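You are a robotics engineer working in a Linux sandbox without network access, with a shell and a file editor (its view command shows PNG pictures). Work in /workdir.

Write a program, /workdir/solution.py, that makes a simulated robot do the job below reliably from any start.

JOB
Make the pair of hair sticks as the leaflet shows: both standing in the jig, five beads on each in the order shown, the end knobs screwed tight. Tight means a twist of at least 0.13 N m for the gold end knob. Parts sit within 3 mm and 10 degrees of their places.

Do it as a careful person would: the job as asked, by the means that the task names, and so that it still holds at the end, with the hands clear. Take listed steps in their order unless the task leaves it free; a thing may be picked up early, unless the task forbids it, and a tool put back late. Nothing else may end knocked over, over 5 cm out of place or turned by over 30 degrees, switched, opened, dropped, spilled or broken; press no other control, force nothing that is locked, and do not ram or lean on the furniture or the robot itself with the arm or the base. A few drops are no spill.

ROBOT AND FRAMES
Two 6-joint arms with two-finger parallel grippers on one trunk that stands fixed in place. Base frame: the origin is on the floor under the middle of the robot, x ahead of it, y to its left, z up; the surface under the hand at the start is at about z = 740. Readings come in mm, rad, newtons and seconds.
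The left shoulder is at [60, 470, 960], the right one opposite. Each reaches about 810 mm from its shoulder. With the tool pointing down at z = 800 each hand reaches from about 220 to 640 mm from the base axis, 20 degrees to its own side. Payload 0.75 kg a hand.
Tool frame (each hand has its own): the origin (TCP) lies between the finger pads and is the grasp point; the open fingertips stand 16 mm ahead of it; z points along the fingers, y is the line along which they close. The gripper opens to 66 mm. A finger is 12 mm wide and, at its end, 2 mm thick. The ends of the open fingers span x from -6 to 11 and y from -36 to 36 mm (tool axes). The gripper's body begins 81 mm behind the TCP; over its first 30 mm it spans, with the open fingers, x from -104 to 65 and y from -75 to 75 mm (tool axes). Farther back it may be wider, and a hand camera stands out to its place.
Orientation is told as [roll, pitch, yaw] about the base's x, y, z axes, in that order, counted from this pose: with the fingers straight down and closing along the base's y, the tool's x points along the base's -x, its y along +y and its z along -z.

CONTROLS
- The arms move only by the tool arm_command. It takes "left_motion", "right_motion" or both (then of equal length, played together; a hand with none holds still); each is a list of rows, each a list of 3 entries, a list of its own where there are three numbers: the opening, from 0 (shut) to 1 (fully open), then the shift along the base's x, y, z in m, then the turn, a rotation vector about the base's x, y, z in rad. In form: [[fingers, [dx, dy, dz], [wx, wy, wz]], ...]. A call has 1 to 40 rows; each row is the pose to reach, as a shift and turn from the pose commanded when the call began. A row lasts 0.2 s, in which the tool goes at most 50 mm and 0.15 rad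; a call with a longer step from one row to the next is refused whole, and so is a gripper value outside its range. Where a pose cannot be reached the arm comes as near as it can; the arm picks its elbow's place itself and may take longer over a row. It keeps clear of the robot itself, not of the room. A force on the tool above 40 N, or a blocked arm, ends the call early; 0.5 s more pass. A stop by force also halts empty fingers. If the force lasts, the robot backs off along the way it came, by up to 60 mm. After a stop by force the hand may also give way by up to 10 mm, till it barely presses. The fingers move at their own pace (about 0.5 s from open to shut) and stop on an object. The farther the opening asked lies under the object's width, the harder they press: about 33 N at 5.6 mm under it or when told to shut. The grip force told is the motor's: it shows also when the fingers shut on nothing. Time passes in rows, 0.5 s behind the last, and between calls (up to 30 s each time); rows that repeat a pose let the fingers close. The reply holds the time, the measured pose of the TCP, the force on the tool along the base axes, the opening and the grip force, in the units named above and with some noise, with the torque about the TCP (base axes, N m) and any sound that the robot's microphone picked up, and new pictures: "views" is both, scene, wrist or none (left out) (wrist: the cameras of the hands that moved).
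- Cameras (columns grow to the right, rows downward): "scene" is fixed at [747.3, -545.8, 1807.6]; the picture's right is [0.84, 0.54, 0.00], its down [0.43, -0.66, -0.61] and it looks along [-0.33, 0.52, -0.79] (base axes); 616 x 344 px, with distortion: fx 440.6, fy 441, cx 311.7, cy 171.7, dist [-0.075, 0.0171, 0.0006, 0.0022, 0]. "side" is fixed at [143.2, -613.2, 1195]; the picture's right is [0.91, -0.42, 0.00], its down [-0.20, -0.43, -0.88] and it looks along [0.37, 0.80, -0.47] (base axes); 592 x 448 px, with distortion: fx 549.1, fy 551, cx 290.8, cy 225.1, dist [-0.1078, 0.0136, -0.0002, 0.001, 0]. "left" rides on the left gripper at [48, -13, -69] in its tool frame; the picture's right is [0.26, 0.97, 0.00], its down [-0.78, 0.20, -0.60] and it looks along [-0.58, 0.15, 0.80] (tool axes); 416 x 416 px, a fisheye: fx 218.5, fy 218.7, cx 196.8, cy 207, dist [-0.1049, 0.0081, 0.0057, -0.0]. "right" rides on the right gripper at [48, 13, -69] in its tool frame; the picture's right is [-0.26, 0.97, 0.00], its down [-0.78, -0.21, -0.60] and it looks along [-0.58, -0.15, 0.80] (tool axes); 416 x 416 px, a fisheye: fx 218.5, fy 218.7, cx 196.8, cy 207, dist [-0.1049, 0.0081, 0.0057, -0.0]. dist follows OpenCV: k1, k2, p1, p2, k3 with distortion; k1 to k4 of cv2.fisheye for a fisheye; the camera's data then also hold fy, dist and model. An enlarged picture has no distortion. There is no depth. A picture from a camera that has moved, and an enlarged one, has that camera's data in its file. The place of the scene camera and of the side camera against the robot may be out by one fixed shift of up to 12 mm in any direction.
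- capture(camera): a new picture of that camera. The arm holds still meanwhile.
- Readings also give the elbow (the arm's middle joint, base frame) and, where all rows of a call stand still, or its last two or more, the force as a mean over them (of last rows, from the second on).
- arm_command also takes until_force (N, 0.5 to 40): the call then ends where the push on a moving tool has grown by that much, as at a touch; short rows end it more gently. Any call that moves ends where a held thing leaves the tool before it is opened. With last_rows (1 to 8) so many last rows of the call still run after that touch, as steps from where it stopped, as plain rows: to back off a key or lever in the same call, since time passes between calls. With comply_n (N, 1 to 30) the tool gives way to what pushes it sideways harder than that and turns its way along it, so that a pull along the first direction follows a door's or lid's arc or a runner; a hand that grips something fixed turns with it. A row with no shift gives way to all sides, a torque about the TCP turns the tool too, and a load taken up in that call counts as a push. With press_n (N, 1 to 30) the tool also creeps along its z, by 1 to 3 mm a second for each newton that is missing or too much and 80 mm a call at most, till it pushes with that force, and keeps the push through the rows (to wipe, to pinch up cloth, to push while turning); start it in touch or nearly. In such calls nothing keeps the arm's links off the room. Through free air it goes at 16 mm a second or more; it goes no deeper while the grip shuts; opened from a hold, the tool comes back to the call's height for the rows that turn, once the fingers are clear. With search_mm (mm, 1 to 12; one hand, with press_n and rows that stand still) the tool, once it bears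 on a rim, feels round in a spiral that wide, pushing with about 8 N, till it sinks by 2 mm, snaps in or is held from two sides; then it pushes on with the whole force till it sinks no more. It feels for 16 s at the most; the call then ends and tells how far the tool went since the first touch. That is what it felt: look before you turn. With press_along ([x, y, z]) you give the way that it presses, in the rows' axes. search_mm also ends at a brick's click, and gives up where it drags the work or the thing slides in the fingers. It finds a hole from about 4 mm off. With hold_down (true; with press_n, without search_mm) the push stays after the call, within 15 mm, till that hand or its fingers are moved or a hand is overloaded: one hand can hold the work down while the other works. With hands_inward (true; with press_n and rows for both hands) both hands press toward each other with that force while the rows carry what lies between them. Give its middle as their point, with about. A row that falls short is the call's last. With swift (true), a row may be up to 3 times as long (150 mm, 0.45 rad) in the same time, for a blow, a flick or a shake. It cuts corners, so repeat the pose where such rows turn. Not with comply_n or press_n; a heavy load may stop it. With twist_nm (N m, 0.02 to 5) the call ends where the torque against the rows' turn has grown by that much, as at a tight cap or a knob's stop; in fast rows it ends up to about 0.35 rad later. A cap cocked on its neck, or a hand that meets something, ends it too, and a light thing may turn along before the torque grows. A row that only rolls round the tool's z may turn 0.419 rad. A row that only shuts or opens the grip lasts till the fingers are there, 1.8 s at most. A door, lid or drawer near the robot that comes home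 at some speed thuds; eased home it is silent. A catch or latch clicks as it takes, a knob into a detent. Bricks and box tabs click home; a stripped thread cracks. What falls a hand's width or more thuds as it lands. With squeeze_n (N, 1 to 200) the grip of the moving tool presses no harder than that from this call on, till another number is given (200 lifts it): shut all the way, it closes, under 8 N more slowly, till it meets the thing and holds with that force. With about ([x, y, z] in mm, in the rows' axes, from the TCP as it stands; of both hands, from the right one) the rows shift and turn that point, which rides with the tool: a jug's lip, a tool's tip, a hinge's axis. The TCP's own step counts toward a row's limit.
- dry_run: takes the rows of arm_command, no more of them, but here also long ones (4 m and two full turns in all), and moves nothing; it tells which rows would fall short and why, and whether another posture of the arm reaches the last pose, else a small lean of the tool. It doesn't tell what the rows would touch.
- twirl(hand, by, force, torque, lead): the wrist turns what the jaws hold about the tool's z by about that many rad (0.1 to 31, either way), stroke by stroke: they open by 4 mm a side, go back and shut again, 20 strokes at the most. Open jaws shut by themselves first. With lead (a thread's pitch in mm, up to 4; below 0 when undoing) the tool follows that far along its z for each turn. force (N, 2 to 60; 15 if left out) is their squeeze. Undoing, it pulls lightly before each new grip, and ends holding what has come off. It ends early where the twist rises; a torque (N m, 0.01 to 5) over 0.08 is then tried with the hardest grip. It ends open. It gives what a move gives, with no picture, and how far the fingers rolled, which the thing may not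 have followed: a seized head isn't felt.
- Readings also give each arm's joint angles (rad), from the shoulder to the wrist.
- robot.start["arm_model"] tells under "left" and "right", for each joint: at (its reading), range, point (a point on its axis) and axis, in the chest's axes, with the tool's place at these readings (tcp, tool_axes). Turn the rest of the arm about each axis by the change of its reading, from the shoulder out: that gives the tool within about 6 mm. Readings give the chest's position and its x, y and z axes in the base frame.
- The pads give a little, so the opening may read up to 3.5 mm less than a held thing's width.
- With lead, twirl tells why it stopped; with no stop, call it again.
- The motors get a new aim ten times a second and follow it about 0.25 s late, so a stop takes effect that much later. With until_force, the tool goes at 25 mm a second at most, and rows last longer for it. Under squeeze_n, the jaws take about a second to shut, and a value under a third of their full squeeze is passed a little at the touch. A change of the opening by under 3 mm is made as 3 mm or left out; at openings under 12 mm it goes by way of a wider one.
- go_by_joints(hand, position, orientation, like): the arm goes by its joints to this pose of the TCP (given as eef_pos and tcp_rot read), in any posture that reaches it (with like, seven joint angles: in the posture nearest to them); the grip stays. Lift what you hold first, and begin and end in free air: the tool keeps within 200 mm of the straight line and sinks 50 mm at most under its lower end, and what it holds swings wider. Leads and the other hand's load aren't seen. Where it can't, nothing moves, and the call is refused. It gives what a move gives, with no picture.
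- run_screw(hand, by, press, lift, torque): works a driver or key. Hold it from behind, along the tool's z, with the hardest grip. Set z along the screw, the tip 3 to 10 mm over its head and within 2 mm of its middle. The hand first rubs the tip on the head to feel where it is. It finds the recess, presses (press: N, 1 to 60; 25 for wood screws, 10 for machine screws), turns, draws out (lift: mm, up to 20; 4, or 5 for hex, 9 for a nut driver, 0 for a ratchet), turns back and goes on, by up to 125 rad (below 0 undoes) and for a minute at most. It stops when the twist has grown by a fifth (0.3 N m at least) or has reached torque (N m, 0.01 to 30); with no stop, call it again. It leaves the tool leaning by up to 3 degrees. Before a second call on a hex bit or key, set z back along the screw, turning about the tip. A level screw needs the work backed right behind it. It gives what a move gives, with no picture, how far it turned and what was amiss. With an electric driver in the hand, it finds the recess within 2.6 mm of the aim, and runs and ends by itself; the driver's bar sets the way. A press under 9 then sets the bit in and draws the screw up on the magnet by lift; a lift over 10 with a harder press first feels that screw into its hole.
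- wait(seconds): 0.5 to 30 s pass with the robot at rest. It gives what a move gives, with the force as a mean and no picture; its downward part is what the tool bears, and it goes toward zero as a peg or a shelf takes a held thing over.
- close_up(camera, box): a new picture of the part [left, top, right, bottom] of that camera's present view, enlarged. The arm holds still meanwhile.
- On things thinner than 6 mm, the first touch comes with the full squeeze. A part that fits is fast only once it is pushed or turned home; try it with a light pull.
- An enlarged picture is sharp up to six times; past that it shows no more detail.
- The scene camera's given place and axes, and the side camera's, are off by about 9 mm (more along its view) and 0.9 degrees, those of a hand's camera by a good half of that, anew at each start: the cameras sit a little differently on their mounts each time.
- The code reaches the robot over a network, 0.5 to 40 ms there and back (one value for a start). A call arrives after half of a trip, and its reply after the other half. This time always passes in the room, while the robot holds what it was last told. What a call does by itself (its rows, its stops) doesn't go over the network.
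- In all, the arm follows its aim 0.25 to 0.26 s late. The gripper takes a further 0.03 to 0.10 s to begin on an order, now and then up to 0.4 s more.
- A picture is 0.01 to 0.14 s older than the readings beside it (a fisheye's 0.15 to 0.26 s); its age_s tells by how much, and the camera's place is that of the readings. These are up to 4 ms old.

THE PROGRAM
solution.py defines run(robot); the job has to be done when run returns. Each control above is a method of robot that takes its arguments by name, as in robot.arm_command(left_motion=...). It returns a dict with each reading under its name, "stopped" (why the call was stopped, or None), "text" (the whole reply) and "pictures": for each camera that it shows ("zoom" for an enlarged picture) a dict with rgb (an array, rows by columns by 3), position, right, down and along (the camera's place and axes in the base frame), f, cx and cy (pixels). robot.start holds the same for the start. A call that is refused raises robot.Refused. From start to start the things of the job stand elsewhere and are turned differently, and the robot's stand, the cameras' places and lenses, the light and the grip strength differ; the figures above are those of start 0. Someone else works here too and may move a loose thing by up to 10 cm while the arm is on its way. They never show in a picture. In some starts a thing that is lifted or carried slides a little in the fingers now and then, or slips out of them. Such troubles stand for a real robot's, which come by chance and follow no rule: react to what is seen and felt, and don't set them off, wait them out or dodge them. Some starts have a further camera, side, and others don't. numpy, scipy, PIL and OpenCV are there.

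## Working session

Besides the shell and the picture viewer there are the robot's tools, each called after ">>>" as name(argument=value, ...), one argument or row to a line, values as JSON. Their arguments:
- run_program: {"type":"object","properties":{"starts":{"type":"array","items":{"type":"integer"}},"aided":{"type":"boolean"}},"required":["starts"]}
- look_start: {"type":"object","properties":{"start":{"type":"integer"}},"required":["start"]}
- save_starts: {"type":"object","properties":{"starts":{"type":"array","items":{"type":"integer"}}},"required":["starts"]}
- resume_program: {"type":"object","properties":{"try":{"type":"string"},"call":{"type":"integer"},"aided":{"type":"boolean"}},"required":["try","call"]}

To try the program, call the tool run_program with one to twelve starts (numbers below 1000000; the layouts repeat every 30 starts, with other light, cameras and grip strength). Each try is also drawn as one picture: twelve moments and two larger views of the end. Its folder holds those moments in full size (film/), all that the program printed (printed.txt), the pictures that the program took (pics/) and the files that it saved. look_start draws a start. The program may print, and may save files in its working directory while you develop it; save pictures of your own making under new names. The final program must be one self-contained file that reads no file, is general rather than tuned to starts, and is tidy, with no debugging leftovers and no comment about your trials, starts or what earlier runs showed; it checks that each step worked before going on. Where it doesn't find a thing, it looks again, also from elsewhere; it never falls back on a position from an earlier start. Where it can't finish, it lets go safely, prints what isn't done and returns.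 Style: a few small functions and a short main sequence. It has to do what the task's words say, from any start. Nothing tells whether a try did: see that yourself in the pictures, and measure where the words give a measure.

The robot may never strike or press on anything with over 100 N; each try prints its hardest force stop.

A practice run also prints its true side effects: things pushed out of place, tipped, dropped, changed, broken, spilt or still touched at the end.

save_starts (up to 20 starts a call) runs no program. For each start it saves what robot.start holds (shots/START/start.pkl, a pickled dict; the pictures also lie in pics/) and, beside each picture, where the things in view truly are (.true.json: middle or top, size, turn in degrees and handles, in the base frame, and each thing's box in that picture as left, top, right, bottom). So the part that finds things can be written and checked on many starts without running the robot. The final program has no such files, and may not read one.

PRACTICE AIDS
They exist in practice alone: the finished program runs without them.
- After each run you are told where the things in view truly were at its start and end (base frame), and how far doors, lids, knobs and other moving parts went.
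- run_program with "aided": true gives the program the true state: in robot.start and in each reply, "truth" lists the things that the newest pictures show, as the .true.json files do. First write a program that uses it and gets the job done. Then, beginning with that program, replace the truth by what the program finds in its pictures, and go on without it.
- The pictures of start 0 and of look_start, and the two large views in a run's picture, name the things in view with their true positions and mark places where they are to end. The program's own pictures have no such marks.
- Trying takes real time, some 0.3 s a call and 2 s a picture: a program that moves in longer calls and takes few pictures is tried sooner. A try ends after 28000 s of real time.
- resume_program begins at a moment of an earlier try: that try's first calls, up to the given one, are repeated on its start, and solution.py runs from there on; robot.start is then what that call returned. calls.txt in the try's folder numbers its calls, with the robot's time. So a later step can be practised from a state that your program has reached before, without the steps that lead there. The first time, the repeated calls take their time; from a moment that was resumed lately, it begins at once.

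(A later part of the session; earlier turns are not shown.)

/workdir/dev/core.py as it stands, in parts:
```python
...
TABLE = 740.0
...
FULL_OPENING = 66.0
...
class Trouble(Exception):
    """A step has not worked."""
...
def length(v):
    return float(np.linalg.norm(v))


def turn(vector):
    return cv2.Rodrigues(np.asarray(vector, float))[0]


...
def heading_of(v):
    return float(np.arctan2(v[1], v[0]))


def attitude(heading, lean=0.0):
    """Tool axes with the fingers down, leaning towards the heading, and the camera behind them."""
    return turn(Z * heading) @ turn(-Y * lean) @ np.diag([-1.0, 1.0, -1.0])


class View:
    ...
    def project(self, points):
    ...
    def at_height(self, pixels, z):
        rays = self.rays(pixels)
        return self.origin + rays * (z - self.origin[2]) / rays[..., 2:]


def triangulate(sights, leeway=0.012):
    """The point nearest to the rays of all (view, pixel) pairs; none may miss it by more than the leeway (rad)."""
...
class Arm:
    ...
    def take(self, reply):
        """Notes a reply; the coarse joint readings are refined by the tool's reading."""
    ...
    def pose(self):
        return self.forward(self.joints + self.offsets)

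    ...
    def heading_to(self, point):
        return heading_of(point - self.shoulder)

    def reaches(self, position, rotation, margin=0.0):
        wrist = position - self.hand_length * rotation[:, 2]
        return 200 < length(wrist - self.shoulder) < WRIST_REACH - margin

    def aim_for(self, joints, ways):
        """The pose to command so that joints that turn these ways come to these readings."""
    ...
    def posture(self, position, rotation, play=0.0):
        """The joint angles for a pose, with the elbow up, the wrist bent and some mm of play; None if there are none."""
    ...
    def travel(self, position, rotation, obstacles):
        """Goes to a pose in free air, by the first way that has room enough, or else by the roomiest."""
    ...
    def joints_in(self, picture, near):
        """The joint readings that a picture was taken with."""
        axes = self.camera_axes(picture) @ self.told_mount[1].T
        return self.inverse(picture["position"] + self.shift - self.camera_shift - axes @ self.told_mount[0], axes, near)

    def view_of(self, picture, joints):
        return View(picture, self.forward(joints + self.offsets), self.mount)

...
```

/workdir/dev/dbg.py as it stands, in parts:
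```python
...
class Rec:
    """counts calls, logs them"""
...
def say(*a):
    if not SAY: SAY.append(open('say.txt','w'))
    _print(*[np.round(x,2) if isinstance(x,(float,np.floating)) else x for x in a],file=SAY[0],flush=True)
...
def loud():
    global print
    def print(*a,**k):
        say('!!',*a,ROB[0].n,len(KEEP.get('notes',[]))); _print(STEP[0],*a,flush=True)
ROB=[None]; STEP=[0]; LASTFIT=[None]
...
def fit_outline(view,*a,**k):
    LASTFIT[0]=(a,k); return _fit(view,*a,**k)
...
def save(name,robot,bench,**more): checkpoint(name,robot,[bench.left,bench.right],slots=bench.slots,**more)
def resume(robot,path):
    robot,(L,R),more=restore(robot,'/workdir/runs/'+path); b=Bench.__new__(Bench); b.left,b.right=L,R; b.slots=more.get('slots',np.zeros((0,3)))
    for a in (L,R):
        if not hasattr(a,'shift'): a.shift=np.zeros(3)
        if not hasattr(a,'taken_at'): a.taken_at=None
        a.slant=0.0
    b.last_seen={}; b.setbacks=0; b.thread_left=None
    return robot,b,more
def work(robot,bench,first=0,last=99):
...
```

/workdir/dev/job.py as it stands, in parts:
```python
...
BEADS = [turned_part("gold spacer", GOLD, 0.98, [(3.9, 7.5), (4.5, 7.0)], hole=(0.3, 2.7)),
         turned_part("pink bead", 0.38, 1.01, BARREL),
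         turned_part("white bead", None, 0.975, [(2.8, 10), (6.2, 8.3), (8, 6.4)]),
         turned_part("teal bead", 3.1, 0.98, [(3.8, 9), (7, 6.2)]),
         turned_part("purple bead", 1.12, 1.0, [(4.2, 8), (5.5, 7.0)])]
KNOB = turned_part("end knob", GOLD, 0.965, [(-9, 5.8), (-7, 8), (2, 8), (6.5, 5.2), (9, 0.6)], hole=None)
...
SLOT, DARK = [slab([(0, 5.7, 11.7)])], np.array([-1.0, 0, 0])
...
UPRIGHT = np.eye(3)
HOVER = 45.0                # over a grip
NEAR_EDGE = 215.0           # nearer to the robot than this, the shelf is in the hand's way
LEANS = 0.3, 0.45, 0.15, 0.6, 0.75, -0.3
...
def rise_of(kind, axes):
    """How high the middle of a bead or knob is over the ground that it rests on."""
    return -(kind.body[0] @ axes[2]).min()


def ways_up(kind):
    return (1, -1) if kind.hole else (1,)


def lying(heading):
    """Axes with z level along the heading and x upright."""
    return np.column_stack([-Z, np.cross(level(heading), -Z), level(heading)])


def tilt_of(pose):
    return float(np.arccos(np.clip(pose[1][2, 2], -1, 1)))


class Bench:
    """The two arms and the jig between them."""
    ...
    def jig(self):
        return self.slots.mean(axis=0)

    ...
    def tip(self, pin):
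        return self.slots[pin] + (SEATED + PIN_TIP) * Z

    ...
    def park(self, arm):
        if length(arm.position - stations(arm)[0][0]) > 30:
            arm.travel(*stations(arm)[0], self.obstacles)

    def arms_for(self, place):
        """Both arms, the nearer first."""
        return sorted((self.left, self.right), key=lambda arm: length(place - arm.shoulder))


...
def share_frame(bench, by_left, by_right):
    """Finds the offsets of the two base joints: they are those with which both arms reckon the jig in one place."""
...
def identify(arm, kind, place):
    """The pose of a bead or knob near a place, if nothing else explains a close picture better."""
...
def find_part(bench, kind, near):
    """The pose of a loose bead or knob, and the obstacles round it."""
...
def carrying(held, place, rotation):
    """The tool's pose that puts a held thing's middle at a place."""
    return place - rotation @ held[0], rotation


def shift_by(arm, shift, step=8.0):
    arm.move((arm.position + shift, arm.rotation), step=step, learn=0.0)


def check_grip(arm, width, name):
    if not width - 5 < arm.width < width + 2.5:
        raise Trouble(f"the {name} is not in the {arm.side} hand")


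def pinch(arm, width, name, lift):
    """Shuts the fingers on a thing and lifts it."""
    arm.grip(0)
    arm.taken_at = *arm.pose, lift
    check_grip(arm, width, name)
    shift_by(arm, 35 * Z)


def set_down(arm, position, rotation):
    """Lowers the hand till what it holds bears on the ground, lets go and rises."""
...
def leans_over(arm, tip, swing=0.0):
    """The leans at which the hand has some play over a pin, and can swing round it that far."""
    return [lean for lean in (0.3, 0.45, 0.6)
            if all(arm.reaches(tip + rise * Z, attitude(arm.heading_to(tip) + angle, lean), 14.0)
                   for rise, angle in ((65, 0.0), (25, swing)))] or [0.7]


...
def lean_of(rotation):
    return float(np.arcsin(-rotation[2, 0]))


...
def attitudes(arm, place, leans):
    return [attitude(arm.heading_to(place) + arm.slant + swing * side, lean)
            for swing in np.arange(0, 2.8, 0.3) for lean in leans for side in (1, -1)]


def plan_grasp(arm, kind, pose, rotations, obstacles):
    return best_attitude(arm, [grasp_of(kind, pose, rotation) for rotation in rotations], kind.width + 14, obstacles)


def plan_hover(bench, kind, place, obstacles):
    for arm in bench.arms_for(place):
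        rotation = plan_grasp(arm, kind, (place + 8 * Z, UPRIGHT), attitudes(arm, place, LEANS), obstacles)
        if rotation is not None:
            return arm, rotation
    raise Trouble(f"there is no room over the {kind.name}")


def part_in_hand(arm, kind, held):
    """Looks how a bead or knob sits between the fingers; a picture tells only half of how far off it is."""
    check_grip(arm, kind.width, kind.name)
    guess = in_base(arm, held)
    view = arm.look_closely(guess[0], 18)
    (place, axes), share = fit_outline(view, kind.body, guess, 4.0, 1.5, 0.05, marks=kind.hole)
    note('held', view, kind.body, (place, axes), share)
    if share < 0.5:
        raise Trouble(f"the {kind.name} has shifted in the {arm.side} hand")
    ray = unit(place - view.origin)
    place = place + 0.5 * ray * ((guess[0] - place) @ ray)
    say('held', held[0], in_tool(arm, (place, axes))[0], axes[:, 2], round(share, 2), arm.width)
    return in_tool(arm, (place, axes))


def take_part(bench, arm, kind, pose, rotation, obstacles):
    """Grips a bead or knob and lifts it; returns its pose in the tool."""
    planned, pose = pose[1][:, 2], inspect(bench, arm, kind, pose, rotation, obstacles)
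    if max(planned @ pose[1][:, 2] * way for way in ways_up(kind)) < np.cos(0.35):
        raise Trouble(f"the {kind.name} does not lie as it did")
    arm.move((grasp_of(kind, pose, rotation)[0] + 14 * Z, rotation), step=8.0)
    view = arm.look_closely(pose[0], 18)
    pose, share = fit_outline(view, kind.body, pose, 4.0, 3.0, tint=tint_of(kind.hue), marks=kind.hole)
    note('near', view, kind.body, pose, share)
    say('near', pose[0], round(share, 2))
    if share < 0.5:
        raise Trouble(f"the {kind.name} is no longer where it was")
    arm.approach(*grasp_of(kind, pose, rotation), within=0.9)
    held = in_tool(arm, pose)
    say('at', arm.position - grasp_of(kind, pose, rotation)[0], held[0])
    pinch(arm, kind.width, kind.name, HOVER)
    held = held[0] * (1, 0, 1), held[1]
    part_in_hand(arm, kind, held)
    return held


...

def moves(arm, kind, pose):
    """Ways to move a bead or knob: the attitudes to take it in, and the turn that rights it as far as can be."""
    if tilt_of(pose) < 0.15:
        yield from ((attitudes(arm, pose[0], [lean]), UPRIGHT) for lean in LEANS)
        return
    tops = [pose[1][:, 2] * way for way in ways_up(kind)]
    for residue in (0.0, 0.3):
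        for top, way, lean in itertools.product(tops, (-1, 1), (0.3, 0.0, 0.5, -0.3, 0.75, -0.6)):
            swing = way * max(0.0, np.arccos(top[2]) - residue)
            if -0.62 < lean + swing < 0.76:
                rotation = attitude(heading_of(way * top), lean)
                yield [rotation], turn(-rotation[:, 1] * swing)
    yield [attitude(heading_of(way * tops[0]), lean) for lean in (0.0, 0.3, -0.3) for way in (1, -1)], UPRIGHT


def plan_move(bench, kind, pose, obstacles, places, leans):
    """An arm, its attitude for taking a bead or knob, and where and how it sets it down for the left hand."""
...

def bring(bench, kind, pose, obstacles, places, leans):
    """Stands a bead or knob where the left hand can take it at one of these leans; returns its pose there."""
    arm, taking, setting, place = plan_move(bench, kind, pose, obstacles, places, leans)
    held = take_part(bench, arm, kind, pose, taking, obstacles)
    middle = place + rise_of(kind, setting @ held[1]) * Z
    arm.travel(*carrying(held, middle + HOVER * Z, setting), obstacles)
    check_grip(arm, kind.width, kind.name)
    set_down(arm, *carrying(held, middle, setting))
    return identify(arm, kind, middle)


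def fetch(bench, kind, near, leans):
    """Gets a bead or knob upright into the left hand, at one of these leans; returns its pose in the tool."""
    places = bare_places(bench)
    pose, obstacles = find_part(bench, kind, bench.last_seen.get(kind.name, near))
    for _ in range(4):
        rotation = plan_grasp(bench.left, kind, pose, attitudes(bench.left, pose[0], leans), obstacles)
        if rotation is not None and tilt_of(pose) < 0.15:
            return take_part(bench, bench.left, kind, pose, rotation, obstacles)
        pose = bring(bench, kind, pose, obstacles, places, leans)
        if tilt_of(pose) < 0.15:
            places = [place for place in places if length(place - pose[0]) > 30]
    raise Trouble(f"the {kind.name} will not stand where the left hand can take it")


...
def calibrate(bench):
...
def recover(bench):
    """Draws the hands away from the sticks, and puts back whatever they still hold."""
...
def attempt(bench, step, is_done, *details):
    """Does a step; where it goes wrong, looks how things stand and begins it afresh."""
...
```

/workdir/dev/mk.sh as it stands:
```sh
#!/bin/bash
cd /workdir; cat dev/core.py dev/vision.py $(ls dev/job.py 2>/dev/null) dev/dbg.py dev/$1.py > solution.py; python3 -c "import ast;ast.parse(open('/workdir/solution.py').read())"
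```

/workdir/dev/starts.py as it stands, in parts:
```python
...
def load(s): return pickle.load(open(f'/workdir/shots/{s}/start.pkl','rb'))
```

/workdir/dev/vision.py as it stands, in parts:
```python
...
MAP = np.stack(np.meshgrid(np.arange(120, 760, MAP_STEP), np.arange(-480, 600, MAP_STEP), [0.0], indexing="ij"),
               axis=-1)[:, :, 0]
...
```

View /workdir/tmp/f255.png

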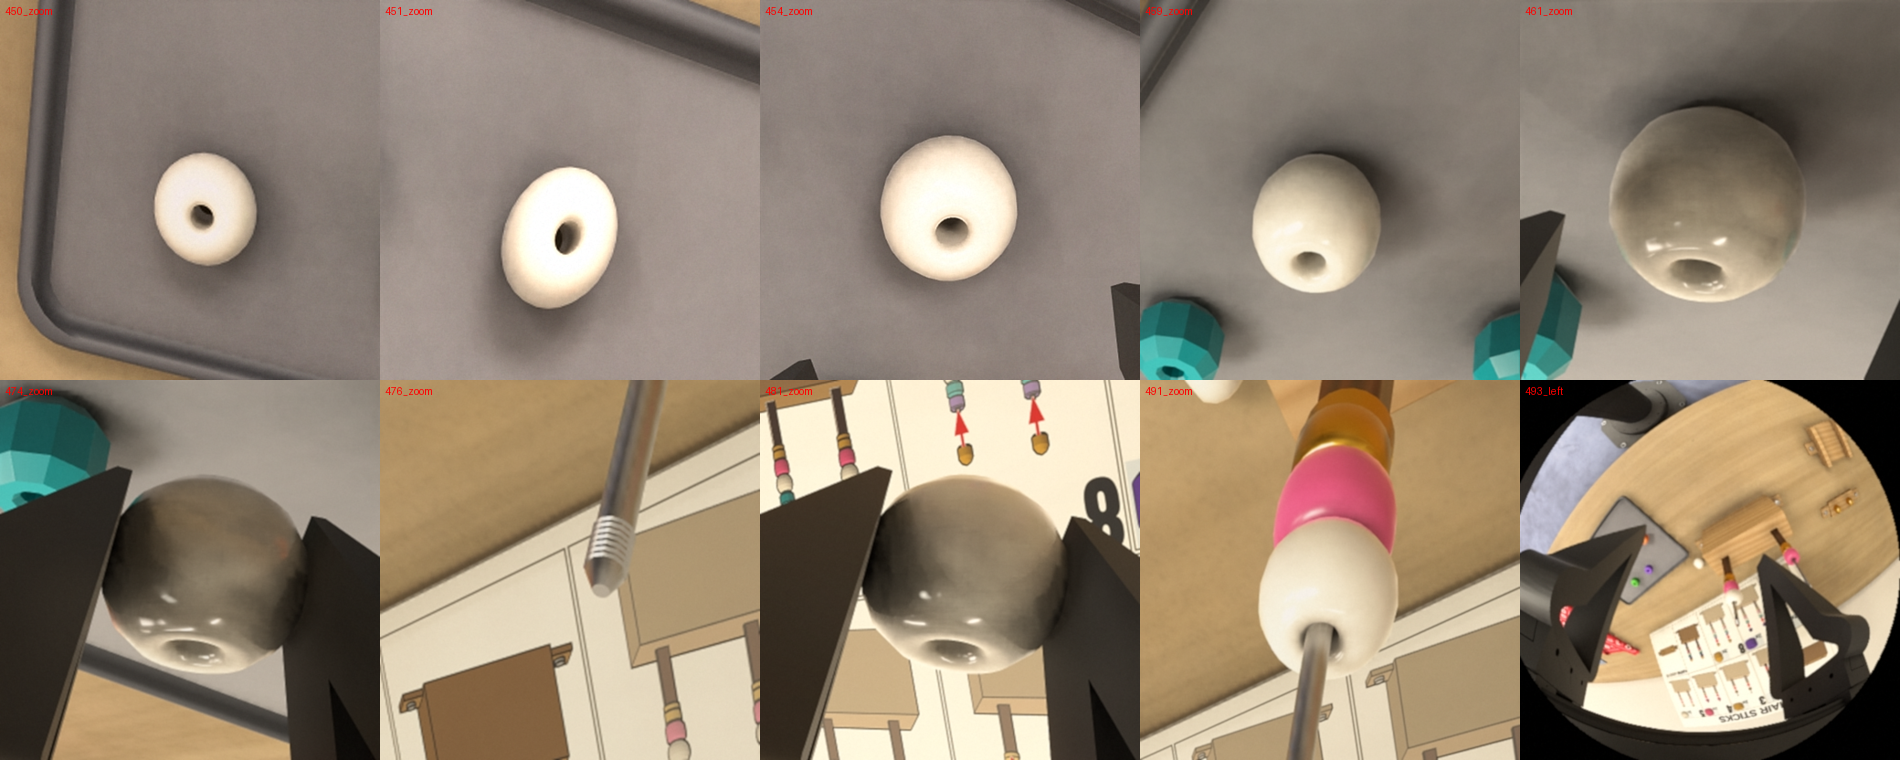

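```bash
cd /workdir; cat dev/wf.py; cat dev/dbg.py | head -80; for d in runs/073_*; do echo == $d; grep -E '^(wrench|angle|flick|knob)' $d/printed.txt | awk '{printf "%s ", $2}' | cut -c1-400; echo; done
```

```text
def yaw(arm,tip):
    T=arm.robot.capture(camera='left')['truth']; out={}
    for t in T:
        if length((np.array(t['centre'])-tip)[:2])<12: out[t['name']]=t
    k=out.get('gold end knob',{}).get('yaw',np.nan); s=out.get('brown hair stick',{}).get('yaw',np.nan)
    return (k-s+180)%360-180
_wrench,_pull=wrench,pull_tight
LOG=[]
def wrench(arm,grip,tip):
    t=_wrench(arm,grip,tip); LOG.append((yaw(arm,tip),t)); return t
def pull_tight(arm,grip,tip):
    r0=yaw(arm,tip); LOG.clear(); felt=_pull(arm,grip,tip)
    say('PULL lean %.2f from %.0f:'%(lean_of(grip[1]),r0),' '.join('%.0f(%.2f)'%((r0-r+180)%360-180,t) for r,t in LOG)); return felt
def main(robot):
    robot=Rec(robot); bench=Bench(robot); work(robot,bench)
    for t in robot.capture(camera='scene')['truth']: say('final',t['name'],t['centre'],t.get('tilt'))
import pickle, time
np.set_printoptions(precision=2, suppress=True, linewidth=200)
def truth(r,name): return [np.array(t['centre']) for t in r['truth'] if name in t['name']]
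KEEP={}
KF=[]
def keep(name,obj):
    if not KF: KF.append(open('K.pks','wb'))
    KEEP.setdefault(name,[]).append(0); pickle.dump((name,obj),KF[0]); KF[0].flush()
def vd(v): return dict(picture=v.picture,tool=v.tool,mount=(v.to_tool(v.origin),v.tool[1].T@v.axes))
def dv(d): return View(d['picture'],d['tool'],d['mount'])
def dump(): say('cpu',time.process_time())
class FakeRobot:
    def __init__(s,start): s.start=start
def draw(view,parts,pose,im=None,k=2,col=(0,255,0)):
    if im is None: im=cv2.resize(view.rgb,None,fx=k,fy=k,interpolation=cv2.INTER_CUBIC)
    pts,n=outline(view,[pose[0]+p@pose[1].T for p in parts])
    for p in view.project(pts): cv2.circle(im,tuple(int(round(a)) for a in ((p+.5)*k-.5)*16),int(10*k),col,-1,cv2.LINE_AA,4)
    return im
def sheet(ims,cols,size=None,out='/workdir/tmp/m.png'):
    size=size or 1600//cols
    ims=[cv2.resize(i,(size,size),interpolation=cv2.INTER_AREA) for i in ims]
    ims+=[ims[0]*0]*(-len(ims)%cols)
    cv2.imwrite(out,np.vstack([np.hstack(ims[i:i+cols]) for i in range(0,len(ims),cols)])[...,::-1])
def crop(im,c,h):
    return cv2.getRectSubPix(im,(int(2*h),int(2*h)),(float(c[0]),float(c[1])))
class Rec:
    """counts calls, logs them"""
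    def __init__(s,robot,n=0,verbose=False):
        s.r=robot; s.n=n; s.t=0; s.start=robot.start; s.Refused=robot.Refused; s.verbose=verbose; s.log=open('log.txt','w'); s.last=robot.start
    def __getattr__(s,name):
        f=getattr(s.r,name)
        def g(**k):
            s.n+=1; r=f(**k); s.last=r; s.t=r.get('clock',s.t)
            s.log.write(f"--- {s.n} {name} { {a:(len(b) if 'motion' in a else b) for a,b in k.items()} }\n{r.get('text','')}\n"); s.log.flush()
            return r
        return g
import copy
def checkpoint(name,robot,arms,**more):
    st=[{k:v for k,v in a.__dict__.items() if k!='robot'} for a in arms]
    pickle.dump((robot.n,st,more),open(f'ck_{name}.pkl','wb'))
def restore(robot,path):
    n,st,more=pickle.load(open(path,'rb')); robot=Rec(robot,n); arms=[]
    for d in st:
        a=Arm.__new__(Arm); a.__dict__.update(d); a.robot=robot; arms.append(a)
    return robot,arms,more
def run(robot):
    try: main(robot)
    finally: dump()
def snap(A,name,point=None,radius=25):
    v=A.look() if point is None else A.look_closely(point,radius)
    keep(name,vd(v)); return v
def fixed(robot,cam,name,box=None):
    r=robot.capture(camera=cam) if box is None else robot.close_up(camera=cam,box=box)
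    keep(name,list(r['pictures'].values())[0]); return r
def note(name,view,parts,pose,share): keep('notes',(name,vd(view),parts,pose,share)); keep('fits',LASTFIT[0])
SAY=[]
def say(*a):
    if not SAY: SAY.append(open('say.txt','w'))
    _print(*[np.round(x,2) if isinstance(x,(float,np.floating)) else x for x in a],file=SAY[0],flush=True)
import builtins
_print=builtins.print
def loud():
    global print
    def print(*a,**k):
        say('!!',*a,ROB[0].n,len(KEEP.get('notes',[]))); _print(STEP[0],*a,flush=True)
ROB=[None]; STEP=[0]; LASTFIT=[None]
_fit=fit_outline
def fit_outline(view,*a,**k):
    LASTFIT[0]=(a,k); return _fit(view,*a,**k)
def notes_sheet(K,sel,cols=6,size=None):
    ims=[]
    for i in sel:
        name,v,parts,pose,share=K['notes'][i]; v=dv(v)
        try: im=draw(v,parts,pose,k=1)
        except Exception: im=v.rgb.copy()
        cv2.putText(im,f'{i} {name} {share:.2f}',(5,30),0,1,(255,255,0),2); ims.append(im)
    sheet(ims,cols,size)
def save(name,robot,bench,**more): checkpoint(name,robot,[bench.left,bench.right],slots=bench.slots,**more)
def resume(robot,path):
    robot,(L,R),more=restore(robot,'/workdir/runs/'+path); b=Bench.__new__(Bench); b.left,b.right=L,R; b.slots=more.get('slots',np.zeros((0,3)))
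== runs/073_start211

== runs/073_start213

== runs/073_start215

== runs/073_start218

== runs/073_start219

== runs/073_start225

== runs/073_start226

== runs/073_start230

== runs/073_start233

== runs/073_start235

== runs/073_start237

== runs/073_start239
```

```bash
cd /workdir; tail -75 runs/073_start237/printed.txt | cut -c1-200
```

```text
15 END 2607.4
```

```bash
cd /workdir; for d in runs/073_*; do echo == $d; grep -E 'PULL' $d/say.txt | cut -c1-260; done; sed -n 80,140p dev/dbg.py; cat dev/w.py
```

```text
== runs/073_start211
PULL lean 0.60 from 66: 0(0.14) 0(0.07) 0(0.19) 0(0.14) 0(0.10) 0(0.15) 0(0.03) 0(0.05) 0(0.13) 0(0.14)
PULL lean 0.30 from -76: 13(0.16) 14(0.10) 14(0.16) 14(0.18) 14(0.17) 14(0.14)
== runs/073_start213
PULL lean 0.30 from -164: 15(0.20) 17(0.20) 18(0.16) 18(0.21) 18(0.19)
PULL lean 0.30 from 50: 0(0.15) 0(0.18) 0(0.16) 0(0.13) 0(0.10) 0(0.19)
== runs/073_start215
PULL lean 0.30 from 51: 4(0.17) 4(0.21) 4(0.21) 4(0.15) 4(0.22)
PULL lean 0.30 from -80: 14(0.12) 17(0.13) 17(0.10) 16(0.10) 17(0.15) 17(0.17) 17(0.12) 17(0.06) 17(0.14) 17(0.16)
== runs/073_start218
PULL lean 0.30 from -129: 8(0.18) 10(0.13) 11(0.16) 12(0.19) 12(0.15)
PULL lean 0.30 from 50: 0(0.21) 0(-0.01) 0(0.08) 0(0.24) 0(0.01) 0(0.14) 0(-0.01) 0(0.17) 0(0.17)
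== runs/073_start219
PULL lean 0.30 from 57: 0(0.10) 0(0.09) 0(0.07) 0(0.06) 0(0.12) 0(0.07) 0(0.07) 0(0.12) 0(0.11) 0(0.11) 0(0.08) 0(0.11)
PULL lean 0.30 from -180: 6(0.06) 9(0.13) 10(0.15) 10(0.15) 10(0.13) 10(0.12) 10(0.13) 10(0.07) 10(0.12) 10(0.06) 10(0.15) 10(0.04)
== runs/073_start225
PULL lean 0.60 from -122: 4(0.11) 6(0.16) 7(0.20) 8(0.18) 8(0.21) 9(0.11) 9(0.17)
PULL lean 0.30 from 77: 0(0.20) -1(0.19) 0(0.16) 0(0.15) 0(0.16)
== runs/073_start226
PULL lean 0.30 from -103: 0(0.17) 0(0.16) 0(0.12) 0(0.13) 0(0.08) 0(0.10) 0(0.10) 0(0.18) 0(0.19)
PULL lean 0.30 from -134: 2(0.16) 3(0.16) 3(0.15) 4(0.21) 4(0.20)
== runs/073_start230
PULL lean 0.30 from 47: 0(0.12) 0(0.08) 0(0.14) 0(0.16) 0(0.11) 0(0.21) 0(0.12) 1(0.13) 0(0.09) 0(0.16)
PULL lean 0.30 from 77: 8(0.10) 9(0.16) 10(0.14) 10(0.13) 11(0.13) 12(0.16) 13(0.18)
== runs/073_start233
PULL lean 0.60 from -146: 10(0.12) 10(0.13) 10(0.19) 9(0.11) 10(0.05) 10(0.07) 10(0.14) 10(0.20) 10(0.10) 10(0.14) 10(0.08) 10(0.18)
PULL lean 0.30 from 76: 0(0.15) 0(0.20) 0(0.22) 0(0.11) 0(0.19) 0(0.16)
== runs/073_start235
PULL lean 0.70 from -135: 0(0.14) 1(0.14) 1(0.11) 2(0.14) 2(0.20) 3(0.16)
PULL lean 0.30 from 72: 0(0.14) 0(0.14) 0(0.05) 0(0.06) 0(0.13) 0(0.14) 0(0.13) 0(0.14) 0(0.13) 0(0.14)
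== runs/073_start237
PULL lean 0.30 from -114: 9(0.10) 11(0.09) 11(0.01) 11(0.05) 11(0.12) 11(0.12) 11(0.07) 11(0.06) 11(0.05) 11(0.11) 11(0.14) 11(0.06)
PULL lean 0.30 from 49: 0(0.17) 0(0.18) 0(0.15) 0(0.16) 0(0.21)
== runs/073_start239
PULL lean 0.30 from -158: 0(0.12) 0(0.22) 0(0.16) 0(0.07) 0(0.08) 0(0.11) 0(0.13) 0(0.12) 0(0.11) 0(0.17) 0(0.08) 0(0.13)
PULL lean 0.30 from -154: 11(0.12) 14(0.11) 13(0.17) 14(0.14) 14(0.09) 14(0.07) 14(0.14) 14(0.10) 14(0.11) 14(0.09) 14(0.11) 14(0.18)
    robot,(L,R),more=restore(robot,'/workdir/runs/'+path); b=Bench.__new__(Bench); b.left,b.right=L,R; b.slots=more.get('slots',np.zeros((0,3)))
    for a in (L,R):
        if not hasattr(a,'shift'): a.shift=np.zeros(3)
        if not hasattr(a,'taken_at'): a.taken_at=None
        a.slant=0.0
    b.last_seen={}; b.setbacks=0; b.thread_left=None
    return robot,b,more
def work(robot,bench,first=0,last=99):
    ROB[0]=robot; loud()
    for i,(name,*step) in enumerate(steps()):
        if first<=i<last:
            STEP[0]=i; say('===',i,name,robot.t,robot.n,len(KEEP.get('notes',[])))
            if not attempt(bench,*step): print('FAILED',name); break
            save(f'{i}',robot,bench)
    attempt(bench,clear_hands,None); print('END',robot.t)

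import traceback,sys
def oops():
    if not isinstance(sys.exc_info()[1],Trouble): traceback.print_exc(file=sys.stdout)

Arm.force=property(lambda a: np.array(a.reply[a.side+"_wrist_force"]))
_vinit=View.__init__
def _vi(s,picture,tool,mount): _vinit(s,picture,tool,mount); s.tool=tool
View.__init__=_vi
View.to_tool=lambda s,p:(p-s.tool[0])@s.tool[1]
def main(robot):
    robot=Rec(robot); work(robot,Bench(robot))
```

```bash
cd /workdir; cp dev/job.py dev/job_075.py; cp dev/core.py dev/core_075.py.bak; ls runs/073_start225; nproc; python3 - <<'E'
import pickle,glob,numpy as np
for d in sorted(glob.glob('/workdir/runs/073_*')):
    n,st,more=pickle.load(open(d+'/ck_3.pkl','rb')); print(d,n,np.round(more['slots'].mean(0)))
E
grep -l "lying\|lay" dev/e*.py; cat dev/e45.py | head -50
```

```text
K.pks
calls.txt
ck_0.pkl
ck_1.pkl
ck_10.pkl
ck_11.pkl
ck_12.pkl
ck_13.pkl
ck_14.pkl
ck_15.pkl
ck_2.pkl
ck_3.pkl
ck_4.pkl
ck_5.pkl
ck_6.pkl
ck_7.pkl
ck_8.pkl
ck_9.pkl
film
film.png
log.txt
pics
printed.txt
say.txt
solution.py
2
/workdir/runs/073_start211 179 [525.  79. 819.]
/workdir/runs/073_start213 173 [419.  84. 819.]
/workdir/runs/073_start215 173 [475.  83. 819.]
/workdir/runs/073_start218 175 [373. 133. 819.]
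/workdir/runs/073_start219 186 [373. 182. 819.]
/workdir/runs/073_start225 177 [523.  84. 819.]
/workdir/runs/073_start226 175 [418.  85. 819.]
/workdir/runs/073_start230 183 [471. 178. 819.]
/workdir/runs/073_start233 175 [520.  83. 819.]
/workdir/runs/073_start235 169 [530.  77. 819.]
/workdir/runs/073_start237 184 [423. 128. 819.]
/workdir/runs/073_start239 175 [367.  79. 819.]
dev/e11.py
dev/e12.py
dev/e3.py
def yaw(arm,tip,label=''):
    r=arm.robot.capture(camera='left'); T=r['truth']; out={}
    for t in T:
        if length((np.array(t['centre'])-tip)[:2])<12: out[t['name']]=t
    say('YAW',label,'stick',out.get('brown hair stick',{}).get('yaw',np.nan),[(n[:4],t['centre'][:2]) for n,t in out.items()])
def slow(arm,grip,tip,r):
    grip_knob(arm,grip,tip,r)
    arm.move(*(swung(grip,tip,a) for a in np.linspace(r,-r,int(2*r/0.04)+1)[1:]),learn=0.,twist_nm=0.6); let_go(arm)
def main(robot):
    robot,bench,_=resume(robot,'064_start170/ck_15.pkl'); ROB[0]=robot
    for pin in (1,0):
        arm=bench.left; tip=bench.tip(pin)
        grip,reach=plan_strokes(bench,pin); arm.opening=30.; say('PIN',pin)
        arm.travel(grip[0]+35*Z,grip[1],bench.obstacles); arm.approach(*grip); yaw(arm,tip,'start')
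        for k in range(8):
            for way in (1,-1): grip_knob(arm,grip,tip,way*0.8); let_go(arm)
            yaw(arm,tip,'  grips')
            if k%2: stroke(arm,grip,tip,SHORT/2)
            else: slow(arm,grip,tip,0.12)
            arm.robot.wait(seconds=8); yaw(arm,tip,'stroke ' if k%2 else 'slow   ')
        shift_by(arm,40*Z)
```

```bash
mkdir -p /workdir/tmp/cov; cd /workdir/tmp/cov; cat > cov.py <<'E'
import sys,pickle,time,numpy as np
job=sys.argv[1]; run=sys.argv[2]
src=''.join(open(f'/workdir/dev/{n}').read() for n in ('core.py','vision.py',job,'dbg.py'))
exec(src)
class R: 
    start={}; Refused=Exception
robot,bench,_=resume(R(),run+'/ck_3.pkl')
mid=np.r_[bench.jig[:2],TABLE]-(120,20,0)
def room(place): return min(place[0] - NEAR_EDGE, *(length((place - slot)[:2]) - 45 for slot in bench.slots), 85)
places=[p for p in MAP[::8,::8].reshape(-1,3)+TABLE*Z if room(p)>30 and p[0]<bench.jig[0]+20 and bench.jig[1]-50<p[1]<bench.jig[1]+110 and all(a.reaches(p,attitude(a.heading_to(p),0.6)) for a in (bench.left,bench.right))]
places=sorted(places,key=lambda p:length(p-mid)-4*room(p))[:40]
kind=BEADS[2]; leans=leans_over(bench.left,bench.tip(0))
obst=bench.obstacles
t=time.time(); ok=tot=0
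print('jig',bench.jig, 'ys',list(range(-200,361,40)))
for x in range(260,621,40):
    row=''
    for y in range(-200,361,40):
        p=np.array([x,y,TABLE+10.])
        if abs(x-bench.jig[0])<35 and abs(y-bench.jig[1])<85: row+='  J'; continue
        try: plan_hover(bench,kind,p,obst)
        except Trouble: row+='  .'; continue
        n=0
        for h in (0.0,0.785,1.57,2.36):
            try: plan_move(bench,kind,(p,lying(h)),obst,places,leans); n+=1
            except Trouble: pass
        ok+=n; tot+=4; row+='%3d'%n
    print(x,row,flush=True)
print(ok,tot,time.time()-t)
E
(OMP_NUM_THREADS=1 timeout 550 python3 cov.py job_075.py 073_start225 > a225.txt 2>&1 &) ; OMP_NUM_THREADS=1 timeout 550 python3 cov.py job_075.py 073_start237 > a237.txt 2>&1; sleep 5; cat a225.txt a237.txt
```

```text
Traceback (most recent call last):
  File "/workdir/tmp/cov/cov.py", line 7, in <module>
    robot,bench,_=resume(R(),run+'/ck_3.pkl')
                             ~~~^~~~~~~~~~~~
TypeError: unsupported operand type(s) for +: 'function' and 'str'
Traceback (most recent call last):
  File "/workdir/tmp/cov/cov.py", line 7, in <module>
    robot,bench,_=resume(R(),run+'/ck_3.pkl')
                             ~~~^~~~~~~~~~~~
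TypeError: unsupported operand type(s) for +: 'function' and 'str'
```

```bash
cd /workdir/tmp/cov; sed -i "s/run=sys.argv\[2\]/RUN=sys.argv[2]/; s/R(),run+/R(),RUN+/" cov.py
(OMP_NUM_THREADS=1 timeout 500 python3 cov.py job_075.py 073_start225 > a225.txt 2>&1 &) ; OMP_NUM_THREADS=1 timeout 500 python3 cov.py job_075.py 073_start237 > a237.txt 2>&1; sleep 5; cat a225.txt a237.txt
```

```text
jig [522.94  84.   819.  ] ys [-200, -160, -120, -80, -40, 0, 40, 80, 120, 160, 200, 240, 280, 320, 360]
260   3  3  3  3  3  3  3  3  3  3  3  3  3  3  3
300   4  4  4  4  4  4  4  4  4  4  4  4  4  4  4
340   4  4  4  4  4  4  4  4  4  4  4  4  4  4  4
380   4  4  4  4  4  4  4  4  4  4  4  4  4  4  4
420   4  4  4  4  4  4  4  4  4  4  4  4  4  4  4
460   4  4  4  4  4  4  2  2  2  3  4  4  4  4  4
500   4  4  4  3  3  J  J  J  J  J  4  4  4  4  4
540   4  4  3  3  2  J  J  J  J  J  3  4  4  4  4
580   4  3  3  2  1  .  .  .  .  1  2  4  4  4  4
620   2  2  2  1  0  .  .  .  .  0  2  2  4  4  4
466 528 20.63577437400818
jig [423.48 128.05 819.  ] ys [-200, -160, -120, -80, -40, 0, 40, 80, 120, 160, 200, 240, 280, 320, 360]
260   3  3  3  3  3  3  3  3  3  3  3  3  3  3  3
300   4  4  4  4  4  4  4  4  4  4  4  4  4  4  4
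340   4  4  4  3  4  4  4  4  2  4  3  3  4  4  4
380   4  4  3  3  3  4  3  1  1  1  1  4  4  4  4
420   4  3  3  3  3  3  1  J  J  J  J  4  4  4  4
460   3  3  3  3  4  2  1  .  .  .  1  4  4  4  4
500   3  3  3  3  3  1  1  0  1  2  4  4  4  4  4
540   4  4  3  3  2  1  2  1  1  4  4  4  4  4  4
580   4  3  3  2  1  1  0  0  2  3  4  4  4  4  4
620   2  2  2  1  0  .  .  1  1  1  2  2  4  4  4
426 564 34.85204243659973
```

```bash
cd /workdir; python3 - <<'E'
s=open('dev/job.py').read()
old=s[s.index("def moves(arm, kind, pose):"):s.index("def bring(")]
new='''def rightings(arm, kind, pose):
    """Ways to stand a bead or knob up: the attitudes to take it in, and the turn that rights it as far as can be."""
    if tilt_of(pose) < 0.15:
        yield from ((attitudes(arm, pose[0], [lean]), UPRIGHT) for lean in LEANS)
        return
    tops = [pose[1][:, 2] * way for way in ways_up(kind)]
    for residue in (0.0, 0.3):
        for top, way, lean in itertools.product(tops, (-1, 1), (0.3, 0.0, 0.5, -0.3, 0.75, -0.6)):
            swing = way * max(0.0, np.arccos(top[2]) - residue)
            if -0.62 < lean + swing < 0.76:
                rotation = attitude(heading_of(way * top), lean)
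                yield [rotation], turn(-rotation[:, 1] * swing)


def moves(bench, kind, pose):
    """(arm, attitudes, turn) to move a bead or knob; what cannot be righted is taken by its waist or its ends as it lies."""
    arms = bench.arms_for(pose[0])
    for arm in arms:
        yield from ((arm, *righting) for righting in rightings(arm, kind, pose))
    for askew, across, arm, lean in itertools.product((0.0, 0.4, -0.4), (0, np.pi / 2), arms, (0.0, *LEANS)):
        if tilt_of(pose) >= 0.15:
            yield arm, [attitude(heading_of(way * pose[1][:, 2]) + across + askew, lean) for way in (1, -1)], UPRIGHT


def plan_move(bench, kind, pose, obstacles, places, leans):
    """An arm, its attitude for taking a bead or knob, and where and how it sets it down for the left hand."""
    for arm, rotations, righting in moves(bench, kind, pose):
        taking = plan_grasp(arm, kind, pose, rotations, obstacles)
        for place in places if taking is not None else ():
            goal = place + kind.height / 2 * Z, UPRIGHT
            settings = attitudes(arm, place, [lean_of(righting @ taking)])
            if abs((righting @ pose[1])[2, 2]) < 0.5:
                settings.sort(key=lambda setting: (setting @ taking.T @ pose[1][:, 2]) @ (place - arm.shoulder))
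            setting = plan_grasp(arm, kind, goal, settings, obstacles)
            if setting is not None and plan_grasp(
                    bench.left, kind, goal, attitudes(bench.left, place, leans), obstacles) is not None:
                return arm, taking, setting, place
    raise Trouble(f"there is no room to move the {kind.name}")


'''
s=s.replace(old,new)
s=s.replace('''def part_in_hand(arm, kind, held):
    """Looks how a bead or knob sits between the fingers; a picture tells only half of how far off it is."""
    check_grip(arm, kind.width, kind.name)
''','''def breadth(kind, held):
    """How wide a bead or knob is between the fingers."""
    return kind.width * np.ptp(kind.body[0] @ held[1][1]) / np.ptp(kind.body[0] @ X)


def part_in_hand(arm, kind, held):
    """Looks how a bead or knob sits between the fingers; a picture tells only half of how far off it is."""
    check_grip(arm, breadth(kind, held), kind.name)
''')
s=s.replace("    pinch(arm, kind.width, kind.name, HOVER)\n","    pinch(arm, breadth(kind, held), kind.name, HOVER)\n")
s=s.replace("    check_grip(arm, kind.width, kind.name)\n    set_down","    check_grip(arm, breadth(kind, held), kind.name)\n    set_down")
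s=s.replace('''bench.last_seen.get(kind.name, near))
    for _ in range(4):''','''bench.last_seen.get(kind.name, near))
    for _ in range(5):''')
open('dev/job.py','w').write(s)
E
diff dev/job_075.py dev/job.py | head -120; cd tmp/cov
(OMP_NUM_THREADS=1 timeout 500 python3 cov.py job.py 073_start225 > b225.txt 2>&1 &) ; OMP_NUM_THREADS=1 timeout 500 python3 cov.py job.py 073_start237 > b237.txt 2>&1; sleep 5; cat b225.txt b237.txt
```

```text
559a560,564
> def breadth(kind, held):
>     """How wide a bead or knob is between the fingers."""
>     return kind.width * np.ptp(kind.body[0] @ held[1][1]) / np.ptp(kind.body[0] @ X)
> 
> 
562c567
<     check_grip(arm, kind.width, kind.name)
---
>     check_grip(arm, breadth(kind, held), kind.name)
590c595
<     pinch(arm, kind.width, kind.name, HOVER)
---
>     pinch(arm, breadth(kind, held), kind.name, HOVER)
612,613c617,618
< def moves(arm, kind, pose):
<     """Ways to move a bead or knob: the attitudes to take it in, and the turn that rights it as far as can be."""
---
> def rightings(arm, kind, pose):
>     """Ways to stand a bead or knob up: the attitudes to take it in, and the turn that rights it as far as can be."""
624c629,638
<     yield [attitude(heading_of(way * tops[0]), lean) for lean in (0.0, 0.3, -0.3) for way in (1, -1)], UPRIGHT
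---
> 
> 
> def moves(bench, kind, pose):
>     """(arm, attitudes, turn) to move a bead or knob; what cannot be righted is taken by its waist or its ends as it lies."""
>     arms = bench.arms_for(pose[0])
>     for arm in arms:
>         yield from ((arm, *righting) for righting in rightings(arm, kind, pose))
>     for askew, across, arm, lean in itertools.product((0.0, 0.4, -0.4), (0, np.pi / 2), arms, (0.0, *LEANS)):
>         if tilt_of(pose) >= 0.15:
>             yield arm, [attitude(heading_of(way * pose[1][:, 2]) + across + askew, lean) for way in (1, -1)], UPRIGHT
629,640c643,653
<     for arm in bench.arms_for(pose[0]):
<         for rotations, righting in moves(arm, kind, pose):
<             taking = plan_grasp(arm, kind, pose, rotations, obstacles)
<             for place in places if taking is not None else ():
<                 goal = place + kind.height / 2 * Z, UPRIGHT
<                 settings = attitudes(arm, place, [lean_of(righting @ taking)])
<                 if abs((righting @ pose[1])[2, 2]) < 0.5:
<                     settings.sort(key=lambda setting: (setting @ taking.T @ pose[1][:, 2]) @ (place - arm.shoulder))
<                 setting = plan_grasp(arm, kind, goal, settings, obstacles)
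<                 if setting is not None and plan_grasp(
<                         bench.left, kind, goal, attitudes(bench.left, place, leans), obstacles) is not None:
<                     return arm, taking, setting, place
---
>     for arm, rotations, righting in moves(bench, kind, pose):
>         taking = plan_grasp(arm, kind, pose, rotations, obstacles)
>         for place in places if taking is not None else ():
>             goal = place + kind.height / 2 * Z, UPRIGHT
>             settings = attitudes(arm, place, [lean_of(righting @ taking)])
>             if abs((righting @ pose[1])[2, 2]) < 0.5:
>                 settings.sort(key=lambda setting: (setting @ taking.T @ pose[1][:, 2]) @ (place - arm.shoulder))
>             setting = plan_grasp(arm, kind, goal, settings, obstacles)
>             if setting is not None and plan_grasp(
>                     bench.left, kind, goal, attitudes(bench.left, place, leans), obstacles) is not None:
>                 return arm, taking, setting, place
650c663
<     check_grip(arm, kind.width, kind.name)
---
>     check_grip(arm, breadth(kind, held), kind.name)
659c672
<     for _ in range(4):
---
>     for _ in range(5):
jig [522.94  84.   819.  ] ys [-200, -160, -120, -80, -40, 0, 40, 80, 120, 160, 200, 240, 280, 320, 360]
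260   4  4  4  4  4  4  4  4  4  4  4  4  4  4  4
300   4  4  4  4  4  4  4  4  4  4  4  4  4  4  4
340   4  4  4  4  4  4  4  4  4  4  4  4  4  4  4
380   4  4  4  4  4  4  4  4  4  4  4  4  4  4  4
420   4  4  4  4  4  4  4  4  4  4  4  4  4  4  4
460   4  4  4  4  4  4  4  4  4  4  4  4  4  4  4
500   4  4  4  4  4  J  J  J  J  J  4  4  4  4  4
540   4  4  4  4  4  J  J  J  J  J  4  4  4  4  4
580   4  4  4  4  4  .  .  .  .  2  4  4  4  4  4
620   4  4  4  4  0  .  .  .  .  4  4  4  4  4  4
522 528 20.07963466644287
jig [423.48 128.05 819.  ] ys [-200, -160, -120, -80, -40, 0, 40, 80, 120, 160, 200, 240, 280, 320, 360]
260   4  4  4  4  4  4  4  4  4  4  4  4  4  4  4
300   4  4  4  4  4  4  4  4  4  4  4  4  4  4  4
340   4  4  4  4  4  4  4  4  4  4  4  4  4  4  4
380   4  4  4  4  4  4  4  4  2  2  2  4  4  4  4
420   4  4  4  4  4  4  4  J  J  J  J  4  4  4  4
460   4  4  4  4  4  4  4  .  .  .  4  4  4  4  4
500   4  4  4  4  4  4  4  4  4  4  4  4  4  4  4
540   4  4  4  4  4  4  4  2  4  4  4  4  4  4  4
580   4  4  4  4  4  2  2  4  4  4  4  4  4  4  4
620   4  4  4  4  0  .  .  2  4  4  4  4  4  4  4
546 564 46.57457947731018
```

>>> save_starts(
  starts=[255],
)

```text
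shots/255: start.pkl, pics/000_scene.true.json, pics/000_right.true.json, pics/000_left.true.json, pics/000_side.true.json
```

```bash
cd /workdir; cat runs/075_start255/pics/081_zoom.json; echo; cat runs/075_start255/pics/004_left.json; python3 - <<'E'
import pickle,glob,numpy as np
for d in sorted(glob.glob('/workdir/runs/073_*'))[:4]:
    n,st,more=pickle.load(open(d+'/ck_3.pkl','rb')); print(d,[np.round(s['camera_shift'],2) for s in st],[np.round(s['trim'],3) for s in st])
E
```

```text
{"position": [433.4, 92.8, 1042.5], "right": [0.4578, 0.8873, -0.0556], "down": [0.6142, -0.2704, 0.7414], "along": [0.6428, -0.3735, -0.6688], "f": 1369.3, "cx": 195.6, "cy": 776.5, "age_s": 0.234}
{"position": [282.4, 317.8, 1019.6], "right": [-0.2584, 0.9661, 0.0017], "down": [0.7739, 0.2059, 0.5989], "along": [0.5782, 0.1561, -0.8008], "f": 218.5, "cx": 196.8, "cy": 207.0, "fy": 218.7, "dist": [-0.1049, 0.0081, 0.0057, -0.0], "model": "fisheye", "age_s": 0.207}/workdir/runs/073_start211 [array([ 0.34,  1.05, -0.13]), array([-0.56, -0.96,  0.53])] [array([ 1.382, -1.002, -1.709,  0.003, -0.004,  0.004]), array([ 8.730e-01,  6.400e-01, -3.058e+00, -6.000e-03, -1.000e-03,
       -2.000e-03])]
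/workdir/runs/073_start213 [array([ 0.71,  0.98, -0.49]), array([-0.97, -0.78,  0.74])] [array([ 7.300e-02, -1.378e+00, -5.130e-01,  1.000e-03, -3.000e-03,
        4.000e-03]), array([ 1.098e+00,  8.880e-01, -1.962e+00, -5.000e-03, -1.000e-03,
       -0.000e+00])]
/workdir/runs/073_start215 [array([ 0.01,  1.06, -0.23]), array([-0.15, -1.14,  0.47])] [array([ 2.069e+00, -1.054e+00, -1.457e+00,  2.000e-03, -3.000e-03,
        2.000e-03]), array([ 0.129, -0.71 , -2.586, -0.006,  0.   , -0.004])]
/workdir/runs/073_start218 [array([-0.54, -1.45, -0.31]), array([0.79, 1.28, 0.87])] [array([ 2.800e-02, -1.591e+00, -1.247e+00, -2.000e-03, -0.000e+00,
        1.000e-03]), array([ 0.406,  0.975, -3.277, -0.006,  0.   , -0.   ])]
```

```bash
cd /workdir; cat > dev/e46.py <<'E'
import json
from PIL import Image
def pic(name):
    p=f'/workdir/runs/075_start255/pics/{name}'
    j={k:(np.array(v) if isinstance(v,list) else v) for k,v in json.load(open(p+'.json')).items()}
    j['rgb']=np.array(Image.open(p+'.png').convert('RGB')); return j
def old_slots(arm,names):
    sights=[]
    for pair in names:
        row=[]
        for name,guess in zip(pair,([522,40,819.],[522,120,819.])):
            p=pic(name); guess=np.array(guess)
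            view=arm.view_of(p,arm.joints_in(p,arm.posture(np.array([430,np.sign(arm.shoulder[1])*100,960.]),attitude(arm.heading_to(guess),0.3))))
            guess=view.at_height(np.array(view.rgb.shape[1::-1])/2,819.)
            (place,_),share=fit_outline(view,SLOT,(guess,UPRIGHT),22.,np.array([22,22,3.0]),tint=DARK,tries=4)
            say('old slot',place,share); row.append((view,view.project(place)))
        sights.append(row)
    return np.array([triangulate(pair) for pair in zip(*sights)])
def plant(bench,kind,near,arm,lay_at,spot):
    """tips a part over, takes it by its ends and lays it at a hard place"""
    pose,obst=find_part(bench,kind,near); lay_at=np.r_[lay_at,TABLE]; spot=np.r_[spot,TABLE]
    if tilt_of(pose)<0.15:
        rot=plan_grasp(arm,kind,pose,attitudes(arm,pose[0],[-0.3]),obst)
        if rot is None:
            rot=plan_grasp(bench.arms_for(pose[0])[0],kind,pose,attitudes(bench.arms_for(pose[0])[0],pose[0],LEANS),obst); a=bench.arms_for(pose[0])[0]
            held=take_part(bench,a,kind,pose,rot,obst); st=plan_grasp(a,kind,(lay_at+8*Z,UPRIGHT),attitudes(a,lay_at,[lean_of(rot)]),obst)
            mid=lay_at+rise_of(kind,st@held[1])*Z
            a.travel(*carrying(held,mid+HOVER*Z,st),obst); set_down(a,*carrying(held,mid,st)); pose=identify(a,kind,mid)
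            rot=plan_grasp(arm,kind,pose,attitudes(arm,pose[0],[-0.4,-0.3]),obst)
        held=take_part(bench,arm,kind,pose,rot,obst)
        st=attitude(arm.heading_to(lay_at)-0.7*np.sign(-arm.shoulder[1]),0.85)
        mid=lay_at+(rise_of(kind,st@held[1])+3)*Z
        arm.travel(*carrying(held,mid+HOVER*Z,st),obst); set_down(arm,*carrying(held,mid,st)); pose=identify(arm,kind,mid)
    say('LAID',kind.name,pose[0],tilt_of(pose),heading_of(pose[1][:,2]))
    rot=plan_grasp(arm,kind,pose,[attitude(heading_of(w*pose[1][:,2])+np.pi/2,l) for l in (0.6,0.5) for w in (1,-1)],obst)
    held=take_part(bench,arm,kind,pose,rot,obst)
    st=plan_grasp(arm,kind,(spot+8*Z,UPRIGHT),attitudes(arm,spot,[lean_of(rot)]),obst)
    mid=spot+rise_of(kind,st@held[1])*Z
    arm.travel(*carrying(held,mid+HOVER*Z,st),obst); set_down(arm,*carrying(held,mid,st)); pose=identify(arm,kind,mid)
    say('PLANTED',kind.name,pose[0],tilt_of(pose),heading_of(pose[1][:,2])); bench.last_seen[kind.name]=pose[0]
_pm=plan_move
def plan_move(bench,kind,pose,*a):
    arm,taking,setting,place=r=_pm(bench,kind,pose,*a)
    say('MOVE',kind.name,pose[0],'tilt',tilt_of(pose),arm.side,'across',abs(taking[:,1]@pose[1][:,2]),'leans',lean_of(taking),lean_of(setting),'to',place); return r
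def main(robot):
    now=robot.start; robot=Rec(robot,439); robot.start=pickle.load(open('/workdir/shots/255/start.pkl','rb')); ROB[0]=robot
    bench=Bench(robot)
    for a in (bench.left,bench.right):
        a.take(now); a.aim=a.aim_for(a.joints,np.zeros(6)); a.opening=a.width
    bench.slots=np.array([[522,40,819.],[522,120,819.]])
    shift_by(bench.left,30*Z-30*X); bench.park(bench.left); bench.left.opening=FULL_OPENING
    calibrate(bench)
    share_frame(bench,old_slots(bench.left,[('081_zoom','082_zoom'),('085_zoom','086_zoom')]),old_slots(bench.right,[('094_zoom','095_zoom'),('098_zoom','099_zoom')]))
    say('slots',bench.slots); save('8',robot,bench)
    work(robot,bench,9,10)
    tray=bench.jig-(40,240,0); board=bench.jig+(70,220,0)
    for i,kind,near,arm,lay_at,spot in ((10,BEADS[3],tray,bench.right,(340,-130),(555,-35)),(11,BEADS[3],tray,bench.left,(380,120),(462,70)),
                        (12,BEADS[4],tray,bench.right,(340,-130),(560,-35)),(13,None,0,0,0,0),(14,KNOB,board,bench.left,(380,160),(570,200))):
        try:
            bench.setbacks=0; bench.left.slant=bench.right.slant=0.
            if kind is not None: plant(bench,kind,near,arm,lay_at,spot)
        except Exception as e:
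            say('PLANT FAILED',repr(e),traceback.format_exc()[-400:]); recover(bench)
        if i<14: work(robot,bench,i,i+1)
        else:
            loud(); attempt(bench,start_knob,None,0); attempt(bench,clear_hands,None)
E
dev/mk.sh e46
```

```text
(no output)
```

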